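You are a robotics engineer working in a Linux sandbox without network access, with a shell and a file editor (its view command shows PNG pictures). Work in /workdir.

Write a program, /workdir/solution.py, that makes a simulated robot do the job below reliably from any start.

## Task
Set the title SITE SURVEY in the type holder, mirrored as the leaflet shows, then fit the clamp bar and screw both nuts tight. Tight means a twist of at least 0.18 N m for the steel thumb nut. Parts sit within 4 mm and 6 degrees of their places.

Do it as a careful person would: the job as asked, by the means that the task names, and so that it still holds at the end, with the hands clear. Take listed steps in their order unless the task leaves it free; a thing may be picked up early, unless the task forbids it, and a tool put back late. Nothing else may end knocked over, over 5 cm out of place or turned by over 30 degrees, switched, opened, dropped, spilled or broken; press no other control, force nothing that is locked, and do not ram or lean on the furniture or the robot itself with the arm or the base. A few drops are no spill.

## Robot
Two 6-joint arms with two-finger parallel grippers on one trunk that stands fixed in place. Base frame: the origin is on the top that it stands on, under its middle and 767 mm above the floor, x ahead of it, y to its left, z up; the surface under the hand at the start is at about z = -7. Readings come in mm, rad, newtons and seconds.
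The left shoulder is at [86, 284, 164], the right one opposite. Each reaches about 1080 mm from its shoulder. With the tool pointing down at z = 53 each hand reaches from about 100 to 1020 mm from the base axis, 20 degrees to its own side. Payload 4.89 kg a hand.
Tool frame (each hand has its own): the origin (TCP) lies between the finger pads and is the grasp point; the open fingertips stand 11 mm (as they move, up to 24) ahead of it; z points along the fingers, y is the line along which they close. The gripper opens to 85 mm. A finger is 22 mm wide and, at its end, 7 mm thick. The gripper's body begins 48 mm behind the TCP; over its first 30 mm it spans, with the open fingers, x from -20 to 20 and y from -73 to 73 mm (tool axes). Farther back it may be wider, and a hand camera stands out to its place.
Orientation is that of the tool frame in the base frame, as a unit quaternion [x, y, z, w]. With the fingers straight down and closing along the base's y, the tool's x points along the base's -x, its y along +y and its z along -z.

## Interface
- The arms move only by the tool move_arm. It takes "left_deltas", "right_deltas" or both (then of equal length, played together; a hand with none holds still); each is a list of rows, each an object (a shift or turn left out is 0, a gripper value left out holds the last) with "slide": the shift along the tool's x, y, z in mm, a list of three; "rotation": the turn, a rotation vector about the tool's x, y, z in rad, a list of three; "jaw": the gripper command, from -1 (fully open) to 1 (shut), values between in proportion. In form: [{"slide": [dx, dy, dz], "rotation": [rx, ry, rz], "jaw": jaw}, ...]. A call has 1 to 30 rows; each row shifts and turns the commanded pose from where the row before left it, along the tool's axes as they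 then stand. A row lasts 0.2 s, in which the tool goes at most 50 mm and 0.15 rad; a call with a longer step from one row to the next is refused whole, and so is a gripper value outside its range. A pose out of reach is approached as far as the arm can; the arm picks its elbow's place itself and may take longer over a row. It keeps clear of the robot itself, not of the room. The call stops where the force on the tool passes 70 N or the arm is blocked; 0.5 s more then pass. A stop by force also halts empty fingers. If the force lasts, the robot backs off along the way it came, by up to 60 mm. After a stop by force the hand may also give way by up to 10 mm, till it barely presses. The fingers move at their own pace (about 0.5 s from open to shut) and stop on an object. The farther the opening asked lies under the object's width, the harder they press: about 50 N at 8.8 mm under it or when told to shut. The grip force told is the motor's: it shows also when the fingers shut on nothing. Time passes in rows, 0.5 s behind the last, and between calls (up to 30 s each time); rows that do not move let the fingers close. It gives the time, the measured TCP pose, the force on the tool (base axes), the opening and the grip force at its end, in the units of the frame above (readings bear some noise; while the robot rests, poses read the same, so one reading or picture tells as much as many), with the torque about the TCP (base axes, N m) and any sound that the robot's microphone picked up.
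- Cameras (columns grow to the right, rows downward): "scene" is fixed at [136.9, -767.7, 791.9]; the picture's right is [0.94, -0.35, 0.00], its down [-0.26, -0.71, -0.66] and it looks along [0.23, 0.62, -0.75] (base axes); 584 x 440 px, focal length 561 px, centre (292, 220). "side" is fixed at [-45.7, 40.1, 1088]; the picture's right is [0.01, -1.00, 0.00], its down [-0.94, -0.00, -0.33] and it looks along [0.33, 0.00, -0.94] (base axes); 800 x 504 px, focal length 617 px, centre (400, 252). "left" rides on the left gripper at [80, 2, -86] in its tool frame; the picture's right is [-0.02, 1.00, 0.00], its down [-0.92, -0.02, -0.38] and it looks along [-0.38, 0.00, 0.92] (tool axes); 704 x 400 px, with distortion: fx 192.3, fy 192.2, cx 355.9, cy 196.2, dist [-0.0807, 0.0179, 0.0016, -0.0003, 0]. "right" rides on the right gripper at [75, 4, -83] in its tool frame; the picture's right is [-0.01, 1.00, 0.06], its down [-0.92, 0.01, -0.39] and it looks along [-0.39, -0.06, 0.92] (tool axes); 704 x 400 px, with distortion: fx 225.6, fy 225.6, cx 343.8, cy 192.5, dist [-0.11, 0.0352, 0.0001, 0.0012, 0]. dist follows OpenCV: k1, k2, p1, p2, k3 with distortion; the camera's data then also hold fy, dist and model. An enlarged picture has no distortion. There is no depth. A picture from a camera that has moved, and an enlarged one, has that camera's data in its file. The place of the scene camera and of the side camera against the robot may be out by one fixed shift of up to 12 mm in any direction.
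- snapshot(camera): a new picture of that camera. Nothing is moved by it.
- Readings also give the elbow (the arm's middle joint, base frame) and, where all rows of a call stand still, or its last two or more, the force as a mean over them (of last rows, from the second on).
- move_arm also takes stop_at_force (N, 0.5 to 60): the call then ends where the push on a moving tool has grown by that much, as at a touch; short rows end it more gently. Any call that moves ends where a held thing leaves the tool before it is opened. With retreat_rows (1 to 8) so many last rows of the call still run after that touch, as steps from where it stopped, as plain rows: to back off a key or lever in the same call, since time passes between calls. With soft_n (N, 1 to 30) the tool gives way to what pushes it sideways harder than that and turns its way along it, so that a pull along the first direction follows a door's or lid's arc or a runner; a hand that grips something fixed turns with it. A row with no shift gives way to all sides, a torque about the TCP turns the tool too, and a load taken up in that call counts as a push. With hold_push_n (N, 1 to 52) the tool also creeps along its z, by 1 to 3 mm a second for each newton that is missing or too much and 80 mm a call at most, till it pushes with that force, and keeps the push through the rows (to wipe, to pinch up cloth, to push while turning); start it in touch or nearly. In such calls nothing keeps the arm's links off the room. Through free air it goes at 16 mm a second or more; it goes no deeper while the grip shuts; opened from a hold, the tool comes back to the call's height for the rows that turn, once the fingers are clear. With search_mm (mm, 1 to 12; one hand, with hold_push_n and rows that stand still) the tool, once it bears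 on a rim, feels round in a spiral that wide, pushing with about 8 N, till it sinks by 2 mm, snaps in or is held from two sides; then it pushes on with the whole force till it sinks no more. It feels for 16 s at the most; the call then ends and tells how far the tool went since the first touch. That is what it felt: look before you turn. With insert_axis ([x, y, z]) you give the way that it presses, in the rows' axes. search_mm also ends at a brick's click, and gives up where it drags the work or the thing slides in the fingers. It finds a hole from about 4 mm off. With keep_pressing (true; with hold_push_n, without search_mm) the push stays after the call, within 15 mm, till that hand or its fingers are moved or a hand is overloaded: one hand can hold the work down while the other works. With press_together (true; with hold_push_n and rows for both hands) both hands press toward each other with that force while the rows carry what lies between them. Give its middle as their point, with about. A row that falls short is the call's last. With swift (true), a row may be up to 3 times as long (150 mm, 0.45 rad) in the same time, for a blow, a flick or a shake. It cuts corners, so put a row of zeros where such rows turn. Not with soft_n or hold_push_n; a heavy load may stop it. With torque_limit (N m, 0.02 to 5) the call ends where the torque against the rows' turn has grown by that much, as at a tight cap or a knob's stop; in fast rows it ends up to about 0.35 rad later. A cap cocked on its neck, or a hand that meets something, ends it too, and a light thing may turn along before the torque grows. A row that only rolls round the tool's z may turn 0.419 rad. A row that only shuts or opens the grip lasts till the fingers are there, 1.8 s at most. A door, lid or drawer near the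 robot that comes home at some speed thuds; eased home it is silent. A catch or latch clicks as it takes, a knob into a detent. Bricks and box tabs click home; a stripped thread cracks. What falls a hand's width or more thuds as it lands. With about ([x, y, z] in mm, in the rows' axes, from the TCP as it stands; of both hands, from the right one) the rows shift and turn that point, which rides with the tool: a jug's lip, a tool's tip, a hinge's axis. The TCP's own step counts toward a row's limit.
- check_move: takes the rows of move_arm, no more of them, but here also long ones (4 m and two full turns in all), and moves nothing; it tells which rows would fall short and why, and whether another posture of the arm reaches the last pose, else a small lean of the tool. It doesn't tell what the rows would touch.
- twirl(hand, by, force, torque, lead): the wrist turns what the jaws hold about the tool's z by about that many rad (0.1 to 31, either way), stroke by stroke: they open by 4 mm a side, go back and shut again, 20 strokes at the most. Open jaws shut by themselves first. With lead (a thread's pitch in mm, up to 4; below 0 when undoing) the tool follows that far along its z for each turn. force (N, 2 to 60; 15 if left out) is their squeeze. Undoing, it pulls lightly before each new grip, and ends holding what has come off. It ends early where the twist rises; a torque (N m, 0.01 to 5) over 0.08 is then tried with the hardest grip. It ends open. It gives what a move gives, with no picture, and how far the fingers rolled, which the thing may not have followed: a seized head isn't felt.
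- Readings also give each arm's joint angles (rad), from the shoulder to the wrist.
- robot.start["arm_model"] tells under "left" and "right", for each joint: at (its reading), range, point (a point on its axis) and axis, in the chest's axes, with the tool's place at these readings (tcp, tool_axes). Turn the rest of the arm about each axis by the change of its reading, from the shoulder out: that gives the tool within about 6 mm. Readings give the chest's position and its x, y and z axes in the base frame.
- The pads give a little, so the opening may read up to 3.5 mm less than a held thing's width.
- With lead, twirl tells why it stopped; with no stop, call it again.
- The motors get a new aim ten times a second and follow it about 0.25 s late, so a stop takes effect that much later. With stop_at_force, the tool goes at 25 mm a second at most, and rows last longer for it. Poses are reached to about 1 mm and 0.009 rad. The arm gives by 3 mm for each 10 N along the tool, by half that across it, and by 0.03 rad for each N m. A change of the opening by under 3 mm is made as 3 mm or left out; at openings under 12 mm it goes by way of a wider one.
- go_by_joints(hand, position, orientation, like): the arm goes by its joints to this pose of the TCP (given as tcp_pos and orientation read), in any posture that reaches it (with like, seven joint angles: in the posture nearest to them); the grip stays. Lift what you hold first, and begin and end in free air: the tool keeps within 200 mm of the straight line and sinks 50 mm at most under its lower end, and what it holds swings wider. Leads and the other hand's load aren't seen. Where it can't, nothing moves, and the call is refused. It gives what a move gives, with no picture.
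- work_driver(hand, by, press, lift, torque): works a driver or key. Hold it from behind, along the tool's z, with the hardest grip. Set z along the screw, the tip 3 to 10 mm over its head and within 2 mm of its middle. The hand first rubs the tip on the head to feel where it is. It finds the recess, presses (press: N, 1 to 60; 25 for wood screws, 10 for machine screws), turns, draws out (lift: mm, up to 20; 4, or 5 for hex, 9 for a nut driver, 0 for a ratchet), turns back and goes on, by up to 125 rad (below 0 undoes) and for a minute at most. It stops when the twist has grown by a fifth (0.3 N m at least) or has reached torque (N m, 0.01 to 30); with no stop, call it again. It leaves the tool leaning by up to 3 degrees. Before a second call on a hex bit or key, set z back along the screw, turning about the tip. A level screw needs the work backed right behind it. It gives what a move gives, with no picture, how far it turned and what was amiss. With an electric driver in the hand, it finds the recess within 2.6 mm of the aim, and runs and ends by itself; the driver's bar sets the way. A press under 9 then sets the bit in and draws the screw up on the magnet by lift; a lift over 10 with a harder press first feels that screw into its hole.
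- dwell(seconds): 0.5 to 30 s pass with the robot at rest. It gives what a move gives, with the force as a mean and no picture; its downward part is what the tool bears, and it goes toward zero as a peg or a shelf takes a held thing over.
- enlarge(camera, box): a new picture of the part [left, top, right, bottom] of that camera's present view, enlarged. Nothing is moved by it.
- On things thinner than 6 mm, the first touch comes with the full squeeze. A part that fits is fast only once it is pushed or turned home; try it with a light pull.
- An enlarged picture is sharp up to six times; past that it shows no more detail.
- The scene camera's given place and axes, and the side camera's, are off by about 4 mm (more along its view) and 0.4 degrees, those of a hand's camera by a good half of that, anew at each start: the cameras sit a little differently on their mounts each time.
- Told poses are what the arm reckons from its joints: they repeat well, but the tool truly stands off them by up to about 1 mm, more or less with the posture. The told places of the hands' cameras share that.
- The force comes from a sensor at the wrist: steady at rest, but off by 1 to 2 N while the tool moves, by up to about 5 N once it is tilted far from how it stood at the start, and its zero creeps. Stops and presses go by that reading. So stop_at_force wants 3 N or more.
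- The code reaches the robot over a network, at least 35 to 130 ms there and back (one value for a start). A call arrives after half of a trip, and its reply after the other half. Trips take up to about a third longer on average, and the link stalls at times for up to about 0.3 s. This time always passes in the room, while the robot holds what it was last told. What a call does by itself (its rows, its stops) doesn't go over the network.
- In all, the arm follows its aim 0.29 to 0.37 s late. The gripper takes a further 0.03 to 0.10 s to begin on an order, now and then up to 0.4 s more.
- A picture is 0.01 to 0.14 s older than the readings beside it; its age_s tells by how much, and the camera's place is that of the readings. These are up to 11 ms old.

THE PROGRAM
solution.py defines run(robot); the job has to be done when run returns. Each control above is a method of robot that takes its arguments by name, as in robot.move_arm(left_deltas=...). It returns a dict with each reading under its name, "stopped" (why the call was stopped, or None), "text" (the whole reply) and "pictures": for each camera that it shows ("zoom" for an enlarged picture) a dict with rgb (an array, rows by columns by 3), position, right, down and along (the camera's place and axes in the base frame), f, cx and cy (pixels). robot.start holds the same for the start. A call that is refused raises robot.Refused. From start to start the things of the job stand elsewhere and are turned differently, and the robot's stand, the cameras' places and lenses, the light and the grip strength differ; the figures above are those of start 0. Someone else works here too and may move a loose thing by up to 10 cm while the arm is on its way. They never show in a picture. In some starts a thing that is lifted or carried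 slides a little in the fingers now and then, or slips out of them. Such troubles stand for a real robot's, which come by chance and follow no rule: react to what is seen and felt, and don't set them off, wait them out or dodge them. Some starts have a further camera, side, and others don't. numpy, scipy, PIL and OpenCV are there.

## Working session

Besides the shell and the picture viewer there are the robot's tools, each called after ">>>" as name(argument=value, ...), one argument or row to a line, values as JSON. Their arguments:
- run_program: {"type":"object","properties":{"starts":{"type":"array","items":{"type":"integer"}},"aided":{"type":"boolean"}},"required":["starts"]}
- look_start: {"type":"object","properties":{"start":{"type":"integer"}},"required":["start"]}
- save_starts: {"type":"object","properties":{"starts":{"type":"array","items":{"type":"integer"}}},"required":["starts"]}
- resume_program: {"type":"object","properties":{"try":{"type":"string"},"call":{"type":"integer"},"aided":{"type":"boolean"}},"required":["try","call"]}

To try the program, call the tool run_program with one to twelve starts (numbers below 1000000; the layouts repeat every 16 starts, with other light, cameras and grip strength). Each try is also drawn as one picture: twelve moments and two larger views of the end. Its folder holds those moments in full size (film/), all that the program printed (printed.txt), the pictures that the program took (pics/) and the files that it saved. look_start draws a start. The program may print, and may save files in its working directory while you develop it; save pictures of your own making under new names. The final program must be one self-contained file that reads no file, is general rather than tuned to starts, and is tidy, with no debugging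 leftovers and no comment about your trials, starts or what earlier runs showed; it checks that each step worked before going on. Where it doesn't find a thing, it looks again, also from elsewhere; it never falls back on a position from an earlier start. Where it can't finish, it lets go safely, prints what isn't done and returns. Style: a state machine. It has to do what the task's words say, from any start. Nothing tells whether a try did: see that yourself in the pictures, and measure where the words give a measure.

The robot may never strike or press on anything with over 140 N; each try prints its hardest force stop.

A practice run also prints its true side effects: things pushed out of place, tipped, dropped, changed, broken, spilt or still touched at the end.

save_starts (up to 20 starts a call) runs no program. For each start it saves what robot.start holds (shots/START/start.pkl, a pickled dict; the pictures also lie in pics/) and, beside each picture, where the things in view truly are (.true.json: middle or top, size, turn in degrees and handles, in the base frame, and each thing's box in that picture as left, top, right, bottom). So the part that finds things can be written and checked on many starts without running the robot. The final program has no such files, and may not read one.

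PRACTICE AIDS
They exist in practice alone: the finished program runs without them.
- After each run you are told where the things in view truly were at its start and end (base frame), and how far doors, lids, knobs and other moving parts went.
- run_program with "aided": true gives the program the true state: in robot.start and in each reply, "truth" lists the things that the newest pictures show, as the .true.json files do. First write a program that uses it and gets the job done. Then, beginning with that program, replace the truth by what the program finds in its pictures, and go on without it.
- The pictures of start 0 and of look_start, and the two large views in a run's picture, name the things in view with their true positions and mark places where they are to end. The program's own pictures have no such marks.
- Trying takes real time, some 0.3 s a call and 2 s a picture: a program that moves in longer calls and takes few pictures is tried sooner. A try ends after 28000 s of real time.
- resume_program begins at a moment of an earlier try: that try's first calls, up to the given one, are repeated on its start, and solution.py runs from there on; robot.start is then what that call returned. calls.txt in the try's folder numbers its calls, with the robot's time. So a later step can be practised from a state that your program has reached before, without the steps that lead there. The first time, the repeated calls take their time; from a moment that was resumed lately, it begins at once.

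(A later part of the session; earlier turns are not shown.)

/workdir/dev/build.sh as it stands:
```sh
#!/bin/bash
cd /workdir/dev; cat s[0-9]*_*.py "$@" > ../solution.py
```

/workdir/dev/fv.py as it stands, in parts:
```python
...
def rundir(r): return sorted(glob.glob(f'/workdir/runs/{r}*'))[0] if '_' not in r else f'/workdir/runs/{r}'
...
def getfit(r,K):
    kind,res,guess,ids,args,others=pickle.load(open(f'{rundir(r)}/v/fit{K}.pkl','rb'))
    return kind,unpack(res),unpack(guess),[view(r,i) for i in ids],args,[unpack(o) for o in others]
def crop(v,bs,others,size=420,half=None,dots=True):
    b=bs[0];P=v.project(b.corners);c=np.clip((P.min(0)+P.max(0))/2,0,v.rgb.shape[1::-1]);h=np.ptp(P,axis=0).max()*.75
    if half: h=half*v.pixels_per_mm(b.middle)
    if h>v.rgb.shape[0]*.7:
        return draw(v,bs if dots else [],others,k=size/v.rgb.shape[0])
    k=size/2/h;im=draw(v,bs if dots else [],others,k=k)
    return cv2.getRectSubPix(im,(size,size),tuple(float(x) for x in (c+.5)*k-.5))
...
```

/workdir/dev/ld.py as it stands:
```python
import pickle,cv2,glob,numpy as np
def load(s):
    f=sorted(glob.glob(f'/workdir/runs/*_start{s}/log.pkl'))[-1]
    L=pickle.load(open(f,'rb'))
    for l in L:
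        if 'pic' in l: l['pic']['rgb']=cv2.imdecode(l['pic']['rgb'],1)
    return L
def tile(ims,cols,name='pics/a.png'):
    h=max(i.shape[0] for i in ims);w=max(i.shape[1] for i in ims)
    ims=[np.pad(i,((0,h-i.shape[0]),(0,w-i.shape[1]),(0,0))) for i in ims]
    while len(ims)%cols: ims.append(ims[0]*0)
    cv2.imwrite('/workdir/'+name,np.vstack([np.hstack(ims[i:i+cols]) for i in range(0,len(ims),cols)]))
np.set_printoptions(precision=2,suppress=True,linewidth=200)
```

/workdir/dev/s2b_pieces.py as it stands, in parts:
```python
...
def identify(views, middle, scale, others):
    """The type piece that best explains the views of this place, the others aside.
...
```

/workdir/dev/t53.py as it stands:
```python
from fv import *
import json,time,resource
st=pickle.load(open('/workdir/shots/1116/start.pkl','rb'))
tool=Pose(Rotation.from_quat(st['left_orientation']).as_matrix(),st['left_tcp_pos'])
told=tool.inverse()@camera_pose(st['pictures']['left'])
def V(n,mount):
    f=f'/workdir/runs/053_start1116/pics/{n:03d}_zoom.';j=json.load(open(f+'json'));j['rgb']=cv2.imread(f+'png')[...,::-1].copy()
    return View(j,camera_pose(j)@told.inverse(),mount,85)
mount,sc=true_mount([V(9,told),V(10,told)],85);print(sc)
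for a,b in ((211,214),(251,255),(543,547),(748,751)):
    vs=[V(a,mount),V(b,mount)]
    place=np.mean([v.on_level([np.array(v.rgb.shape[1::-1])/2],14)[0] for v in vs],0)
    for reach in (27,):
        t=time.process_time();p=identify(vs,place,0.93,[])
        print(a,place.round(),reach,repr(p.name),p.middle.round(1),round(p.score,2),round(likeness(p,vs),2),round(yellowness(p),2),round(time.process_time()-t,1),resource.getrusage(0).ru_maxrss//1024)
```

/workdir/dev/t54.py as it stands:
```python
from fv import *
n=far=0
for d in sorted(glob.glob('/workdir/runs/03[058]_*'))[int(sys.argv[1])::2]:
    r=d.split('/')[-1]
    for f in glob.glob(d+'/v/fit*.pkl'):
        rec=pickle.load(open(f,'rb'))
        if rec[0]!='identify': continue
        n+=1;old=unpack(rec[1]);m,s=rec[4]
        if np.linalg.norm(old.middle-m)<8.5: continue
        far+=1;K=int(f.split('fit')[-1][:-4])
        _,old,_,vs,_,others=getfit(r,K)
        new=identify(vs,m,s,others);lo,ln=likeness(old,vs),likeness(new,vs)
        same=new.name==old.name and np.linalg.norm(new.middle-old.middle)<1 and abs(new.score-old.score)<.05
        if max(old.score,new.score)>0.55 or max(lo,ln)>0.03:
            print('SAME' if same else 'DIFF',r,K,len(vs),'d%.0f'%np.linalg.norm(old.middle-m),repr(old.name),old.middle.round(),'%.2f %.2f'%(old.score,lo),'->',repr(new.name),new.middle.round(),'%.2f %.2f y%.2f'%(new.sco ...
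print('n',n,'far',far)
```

```bash
cd /workdir/dev; cat lib.py | head -20; python3 t53.py; (python3 t54.py 0 > /tmp/t54_0.txt 2>&1 &) ; timeout 540 python3 t54.py 1 > /tmp/t54_1.txt 2>&1; sleep 15; grep -c SAME /tmp/t54_?.txt; grep -hv SAME /tmp/t54_?.txt
```

```text
import glob
for _f in sorted(glob.glob('/workdir/dev/s[0-9]*_*.py')): exec(compile(open(_f).read(),_f,'exec'))
from ld import *
wrap=lambda d:(d+180)%360-180
def mk(l,fix=Pose()):
    if 'tool' in l: v=View(l['pic'],Pose(*l['tool']),Pose(*l['mount'])@fix,l['gap'])
    else:
        t=Pose(l['R'],l['p']);v=View(l['pic'],t,t.inverse()@camera_pose(l['pic'])@fix,l['gap'])
    v.l=l;return v
def draw(v,bs,others=(),k=1,crop=None,raw=False):
    im=cv2.resize(v.rgb[:,:,::-1].copy(),None,fx=k,fy=k,interpolation=cv2.INTER_CUBIC if k>=1 else cv2.INTER_AREA)
    for b,col in zip(bs,[(0,255,0),(255,0,255),(255,255,0)]*9):
        idx=b.shape.seen_from(b.local(v.eye));P=b.world(b.shape.points[idx])
        if not raw: P=P[v.shows(P,others)]
        for u in (v.project(P)+.5)*k-.5: cv2.circle(im,(int(u[0]*16),int(u[1]*16)),12,col,-1,cv2.LINE_AA,4)
    if crop:
        c=(v.project(bs[0].corners.mean(0))*k);im=cv2.getRectSubPix(im,(crop,crop),(float(c[0]),float(c[1])))
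    return im
def measure(build,d,groups,reaches,slack,names,pri=None):
    """groups: [(body,views)], shared dims d"""
1.0
211 [257. 271.  14.] 27 'T' [278.1 271.2  15.7] 0.99 0.39 0.57 1.6 161
251 [259. 270.  14.] 27 'T' [278.2 271.1  15.6] 0.99 0.41 0.57 1.4 178
543 [262. 269.  14.] 27 'T' [278.  271.1  15.9] 0.98 0.4 0.56 1.5 182
748 [260. 270.  14.] 27 'T' [278.3 271.1  15.5] 0.98 0.42 0.53 1.4 182
/tmp/t54_0.txt:74
/tmp/t54_1.txt:96
DIFF 030_start1026 91 2 d21 'Y' [388. 167.  14.] 0.00 -0.09 -> 'O' [389. 166.  14.] 0.77 0.28 y0.56
DIFF 035_start1073 140 2 d28 ' ' [347. 362.  27.] 0.62 0.00 -> 'V' [342. 378.  12.] 1.00 0.04 y0.41
DIFF 035_start1073 141 3 d21 ' ' [343. 374.  13.] 0.75 0.00 -> 'V' [342. 378.  13.] 1.00 0.15 y0.33
DIFF 035_start1081 21 2 d17 ' ' [203. 349.   6.] 0.65 0.00 -> 'Y' [207. 353.  16.] 0.97 0.47 y0.52
DIFF 035_start1083 18 2 d33 ' ' [244. 156.  -3.] 0.50 0.00 -> ' ' [241. 159.  -5.] 0.55 0.00 y0.36
DIFF 038_start1076 105 2 d34 ' ' [453. 405.  25.] 0.26 0.00 -> ' ' [451. 425.  19.] 0.67 0.00 y1.16
DIFF 038_start1076 137 2 d23 ' ' [337. 143.   5.] 0.41 0.00 -> 'Y' [341. 158.   8.] 0.68 -0.08 y0.92
DIFF 038_start1079 96 2 d30 ' ' [ 251. -343.    4.] 0.37 0.00 -> 'I' [ 256. -350.    5.] 0.66 0.00 y0.52
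DIFF 038_start1079 100 2 d17 'I' [ 256. -343.   -8.] 0.39 0.16 -> 'I' [ 256. -347.   -8.] 0.40 0.13 y0.67
DIFF 038_start1084 38 2 d24 'S' [293. 183.  15.] 0.63 0.24 -> 'S' [294. 186.  14.] 0.95 0.48 y0.44
DIFF 038_start1084 25 2 d16 'O' [438. 144.  17.] 0.68 0.24 -> 'O' [438. 145.  18.] 0.59 0.32 y0.49
DIFF 038_start1098 47 2 d25 ' ' [ 305. -100.   -2.] 0.65 0.00 -> 'I' [ 302. -104.    3.] 0.98 -0.05 y2.26
n 421 far 97
DIFF 030_start1049 61 2 d19 ' ' [ 372. -100.   11.] 0.65 0.00 -> 'I' [ 376. -101.    4.] 0.98 0.08 y1.97
DIFF 030_start1049 14 2 d19 'R' [ 201. -275.   10.] 0.60 -0.22 -> 'E' [ 202. -271.   10.] 0.98 0.28 y0.72
DIFF 030_start1054 30 2 d14 'N' [337. 311.   7.] 0.83 0.37 -> 'N' [337. 311.   7.] 0.91 0.37 y0.59
DIFF 035_start1074 24 2 d19 'Y' [324. 197.  12.] 0.76 -0.10 -> 'Y' [325. 198.  12.] 0.99 0.40 y0.27
DIFF 035_start1078 28 2 d17 ' ' [ 438. -343.   -5.] 0.42 0.00 -> 'I' [ 432. -345.   -7.] 0.45 0.04 y0.43
DIFF 035_start1078 48 2 d15 'R' [424.  15.  26.] 0.51 -0.10 -> 'T' [433.  17.  31.] 0.56 -0.05 y0.03
DIFF 035_start1078 26 2 d30 ' ' [ 419. -324.   25.] 0.34 0.00 -> ' ' [ 432. -326.   29.] 0.70 0.00 y0.44
DIFF 038_start1086 125 2 d26 'I' [371. 115. -11.] 0.34 0.00 -> 'E' [369. 126.  -4.] 0.68 0.00 y0.89
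DIFF 038_start1086 25 2 d16 'I' [180. 297.   1.] 0.62 0.09 -> 'U' [183. 295.   8.] 0.95 0.34 y0.67
DIFF 038_start1086 103 2 d25 ' ' [436.  10.  17.] 0.46 0.00 -> ' ' [442.  -3.   7.] 0.56 0.00 y1.28
DIFF 038_start1101 13 3 d14 ' ' [ 483. -317.   -1.] 0.54 0.00 -> 'I' [ 483. -317.   -2.] 0.44 0.05 y0.62
DIFF 038_start1101 143 2 d13 ' ' [428.  89.  24.] 0.52 0.00 -> ' ' [428.  89.  12.] 0.68 0.00 y0.04
DIFF 038_start1101 177 2 d21 'I' [ 482. -314.   -6.] 0.45 0.03 -> 'I' [ 487. -318.  -10.] 0.57 0.06 y0.57
DIFF 038_start1101 113 2 d20 ' ' [ 485. -324.    9.] 0.40 0.00 -> 'I' [ 481. -322.   -1.] 0.51 0.08 y0.60
DIFF 038_start1101 28 2 d11 'Y' [403. 380.  14.] 0.77 -0.15 -> 'N' [402. 380.  15.] 0.86 0.41 y0.43
DIFF 038_start1101 110 3 d10 'O' [402. 379.  16.] 0.59 -0.13 -> 'N' [403. 380.  14.] 0.99 0.34 y0.60
DIFF 038_start1101 182 2 d15 ' ' [ 339. -355.   -1.] 0.46 0.00 -> 'I' [ 341. -345.  -14.] 0.53 0.05 y0.63
DIFF 038_start1101 109 2 d18 'V' [401. 379.  17.] 0.62 -0.09 -> 'N' [403. 380.  14.] 0.97 0.37 y0.41
DIFF 038_start1101 180 2 d20 'O' [424. 229.  19.] 0.73 0.10 -> 'O' [426. 232.  14.] 0.99 0.37 y0.40
DIFF 038_start1101 140 2 d20 'O' [424. 229.  20.] 0.74 0.07 -> 'O' [426. 232.  15.] 0.99 0.41 y0.40
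DIFF 038_start1101 152 2 d20 'O' [424. 232.  17.] 0.63 0.32 -> 'O' [426. 232.  15.] 1.00 0.39 y0.56
DIFF 038_start1101 183 2 d16 ' ' [420.  82.  22.] 0.58 0.00 -> 'L' [428.  88.  12.] 0.69 -0.04 y0.04
DIFF 038_start1101 147 2 d21 'E' [ 247. -188.   -4.] 0.62 -0.08 -> 'L' [ 246. -188.   -4.] 0.59 -0.05 y0.54
n 573 far 178
```

```bash
cd /workdir/dev; grep -n "yellowness" s*.py | grep -v solution; grep -n "def convincing\|def believ\|def accept\|def plausible" -A16 s[0-9]*.py | head -60; cat > t55.py <<'EOF'
from fv import *
rows=[]
for r,K in (('038_start1098',47),('030_start1049',61)):
    rec=pickle.load(open(f'{rundir(r)}/v/fit{K}.pkl','rb'));m,s=rec[4]
    _,old,_,vs,_,others=getfit(r,K)
    new=identify(vs,m,s,others)
    rows.append(np.hstack([crop(v,[new],others,half=40,dots=d) for v in vs[:2] for d in (False,True)]))
cv2.imwrite('/workdir/pics/a.png',np.vstack(rows))
EOF
python3 t55.py
```

```text
s2b_pieces.py:109:def yellowness(piece):
s5_bench.py:177:            marks, yellow = likeness(piece, views), yellowness(piece)
s5_bench.py:196:        return nut if nut.score > 0.68 and yellowness(nut) < 0.4 else None
```

View /workdir/pics/a.png

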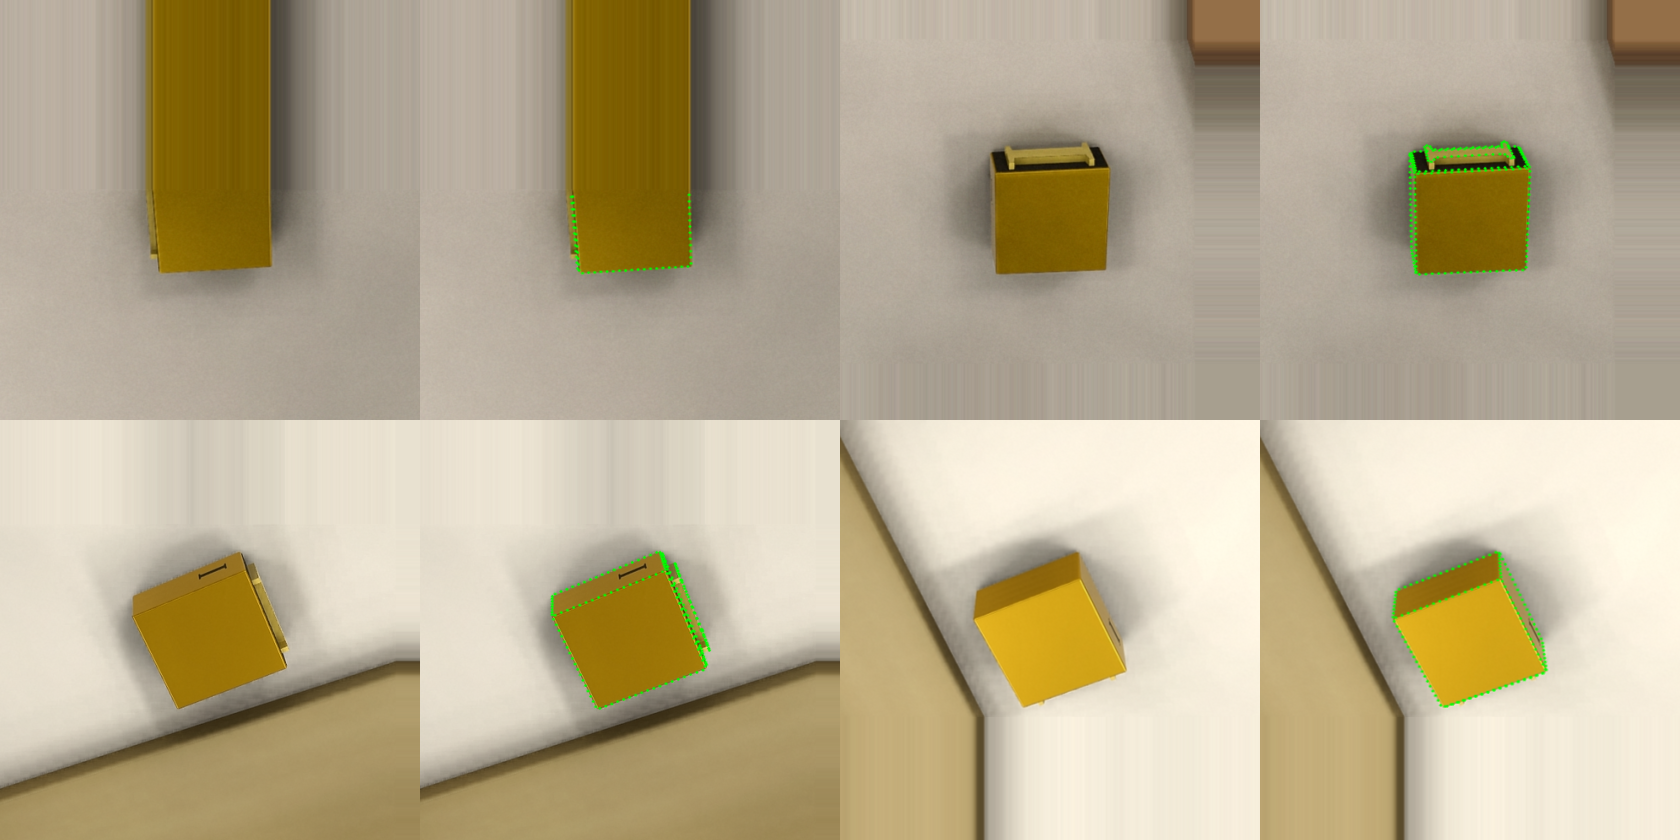

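```bash
cd /workdir/dev; sed -n 150,260p s5_bench.py
```

```text
                effort = degrees_between(arm.pose.rot, pose.rot) / 90 + lean / 8 + height / 12
                options.append((effort - novelty / 4 + self.arm_cost(arm, point), (arm, pose)))

        def surcharge(option):
            arm, pose = option
            if not arm.reaches(pose, 4):
                return np.inf
            return crowding(obstacles.room(arm, pose, OPEN) - 6) + self.distrust(pose)

        choice = cheapest(options, surcharge)
        if choice is None:
            raise Setback("no hand gets to look there")
        arm = self.use(choice[0])
        self.travel(choice[1], OPEN)
        return arm.picture(point, radius)

    def arm_cost(self, arm, point):
        beyond = -arm.side * point[1]
        return np.inf if beyond > 230 else max(0.0, beyond - 60) / 40 + 3.0 * (arm is not self.arm)

    def inspect_piece(self, guess):
        """Looks at the place from more and more sides till it is clear what piece lies there, if any."""
        place = guess.middle
        views, others = [self.look(place, 32, [])], self.things_near(place, 40)
        while len(views) < 4:
            views.append(self.look(place, 30, views))
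            piece = identify(views, place, self.scale, others)
            marks, yellow = likeness(piece, views), yellowness(piece)
            if marks < 0.2 and (piece.score < 0.38 + 0.05 * len(views) or yellow < 0.08):
                return None
            if piece.score > 0.62 and marks > 0.2 or piece.name == " " and piece.score > 0.85 and len(views) > 2:
                break
            place = (place + piece.middle) / 2
        if piece.corners[:, 2].min() < self.desk - 5 or any(other.distance(piece.middle)[0] < 2 for other in others):
            return None
        clear = piece.score > 0.76 and yellow > 0.6 if piece.name == " " else piece.score > 0.62 and marks > 0.035
        return piece if clear else replace(piece, name="unknown")

    def inspect_nut(self, guess):
        views, others = [], self.things_near(guess.middle, 40)
        for _ in range(2):
            views.append(self.look(guess.middle, 30, views))
        nut = locate(guess, views, (10, 10, 10), (4, 4, 0), others)
        if nut.score < 0.6:
            nut = best_of([nut, locate(guess, views, (10, 10, 10), (30, 30, 0), others)])
        nut = rated(levelled(nut), views, others)
        return nut if nut.score > 0.68 and yellowness(nut) < 0.4 else None

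    def views_along(self, body):
        """Close views of both ends of the holder or the bar, or as near to them as a hand gets."""
        views = []
        for end in sorted((-1, 1), key=lambda end: -self.arm.side * body.world(end * X)[1]):
            point = body.world(body.shape.middle + 88 * end * X)
            if min(np.linalg.norm(across(point - arm.base, Z)) for arm in self.arms) < 150:
                point = body.middle
            for index in range(2):
                views.append(self.look(point, 55, views[len(views) - index:]))
        return views

    def inspect_bar(self, guess):
        views, others = self.views_along(guess), self.things_near(guess.middle, 140)
        bar = locate(guess, views, (8, 10, 12), (35, 5, 2.5), others)
        bars = [rated(bar, views, others) for bar in (bar, locate(bar, views, (50, 2, 4), (3, 1, 1), others))]
        bar = best_of(bars)
        return replace(bar, views=()) if bar.score > 0.63 else None

    def inspect_holder(self, guess):
        """Finds the holder near the guess; the first look also settles its size and the height of the desk."""
        self.holder = guess
        views = self.views_along(guess)
        if self.scale is None:
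            sizes = [search(replace(guess, scale=scale).turned(turn(Z, yaw)), views, 2.0, (10, 10, 14), (0, 0, 2.5))
                     for scale in SCALES for yaw in (0, 180)]
            fits = [locate(sized, views, (3, 3, 3), (0, 0, 1), growth=0.015) for sized in ranked(sizes)[:6]]
        else:
            for span, angle in ((24, 14), (6, 2)):
                self.holder = locate(self.filled_holder(), views, (span, span, 0), (0, 0, angle), self.clamp())
            fits = [self.holder]
        holder = best_of([rated(replace(body, shape=HOLDER_ENDS), views, self.seated_parts()) for body in fits])
        self.holder = replace(holder, shape=HOLDER, views=()) if holder.score > 0.66 else None
        if self.holder:
            self.desk, self.scale = holder.pose.pos[2], holder.scale

    def feel_holder(self):
        """Touches the holder's ledge with the shut fingers, and sets its height between what is felt and seen."""
        pos = self.holder.world(np.array([50, STUDS[0, 1], LEDGE])) + (tip_ahead(0) - TIP_GIVE) * Z
        options = [(self.arm_cost(arm, pos) + abs(roll - arm.roll(arm.pose)) / 200, (arm, arm.posed(pos, -Z, roll)))
                   for arm in self.arms for roll in range(-150, 151, 30)]
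        choice = cheapest(options, lambda option: self.seat_cost(*option))
        if choice is None:
            raise Setback("no hand gets at the holder")
        arm, tool = self.use(choice[0]), choice[1]
        self.travel(tool.backed(HOVER), OPEN)
        self.track_holder([arm.picture(self.seat(0).middle, 55)])
        arm.move(tool.backed(7), step=5, opening=0, stop_at_force=7)
        met = arm.touch(tool.backed(-6), force=4)
        rise = arm.pose.pos[2] - pos[2]
        arm.move(tool.backed(HOVER), step=15, opening=OPEN)
        if not met or abs(rise) > 4.5:
            raise Setback("the holder is not as high as it looks")
        rise -= np.clip(rise / 2, -0.7, 0.7)
        self.holder = self.holder.at(self.holder.pose.shifted(rise * Z))
        self.desk += rise

    def inspect(self, guess):
        """Replaces a lead, or what is known of a loose part, by what its place shows now."""
        self.loose = [other for other in self.loose if other is not guess]
        part = {"bar": self.inspect_bar, "nut": self.inspect_nut}.get(guess.name, self.inspect_piece)(guess)
        if part:
            part.views = tuple(view.reduced(part.middle, 2.0) for view in part.views)
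            self.loose.append(part)
```

```bash
cd /workdir/dev; ./build.sh; python3 lint.py | tail -30; diff ../solution.py solution_053.txt | head -70; ls ../runs | grep -E "11(22|23|24|26|27|28|29|30|31|32)$"; df -h /workdir | tail -1
```

```text
unused local __init__ layer
unused local __init__ layer
unused def prepare
unused def feel
unused def choose
unused def set_piece
unused def fit_bar
unused def place_nut
unused def start_nut
unused def run_down
unused def tighten
unused def verify
unused def recover
unused def recheck
unused def review
unused def give_up
2223 lines
651c651
< def likely_boxes(views, middle, reach, rot, scale, others):
---
> def likely_boxes(views, middle, rot, scale, others):
653c653,654
<     side = 2 * reach + 1
---
>     half = 27
>     side = 2 * half + 1
655c656
<     voxels = frame(grid(1.0, reach, reach, reach) * scale)
---
>     voxels = frame(grid(1.0, half, half, half) * scale)
680c681
<         boxes.append((total.max() / length, size, Pose(rot, frame((corner + size / 2 - reach) * scale))))
---
>         boxes.append((total.max() / length, size, Pose(rot, frame((corner + size / 2 - half) * scale))))
729,730c730,731
< def best_box(views, middle, reach, scale, others):
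<     """The size and the pose of the box that the views show most clearly within reach of the middle."""
---
> def identify(views, middle, scale, others):
>     """The type piece that best explains the views of this place, the others aside."""
733,738c734,735
<     return max((found for rot in turns for found in likely_boxes(coarse, middle, reach, rot, scale, others)),
<                key=lambda found: found[0])[1:]
< 
< 
< def pieces_in(box, size, views, scale, others):
<     """The likeliest type pieces that fill this box, each fitted to the views."""
---
>     _, size, box = max((found for rot in turns for found in likely_boxes(coarse, middle, rot, scale, others)),
>                        key=lambda found: found[0])
744,757c741,742
<     return [fit(seek([piece], views, 0.6, (1.3, 1.3, 1.9), others), views, (1.0, 0.7, 0.5, 0.4),
<                 (3, 3, 3, 4, 4, 4, 0 if piece.name in TITLE else 0.1), others) for piece in letters[:4] + spaces]
< 
< 
< def identify(views, middle, scale, others):
<     """The type piece that best explains the views of this place, the others aside.
< 
<     A box at the rim of the search may be cut short there, so it is also sought around its own middle.
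<     """
<     size, box = best_box(views, middle, 27, scale, others)
<     pieces = pieces_in(box, size, views, scale, others)
<     if np.linalg.norm(box.pos - middle) > 10:
<         size, box = best_box(views, box.pos, 22, scale, others)
<         pieces += pieces_in(box, size, views, scale, others)
---
>     pieces = [fit(seek([piece], views, 0.6, (1.3, 1.3, 1.9), others), views, (1.0, 0.7, 0.5, 0.4),
>                   (3, 3, 3, 4, 4, 4, 0 if piece.name in TITLE else 0.1), others) for piece in letters[:4] + spaces]
/dev/vda        252G   18G   64G  22% /
```

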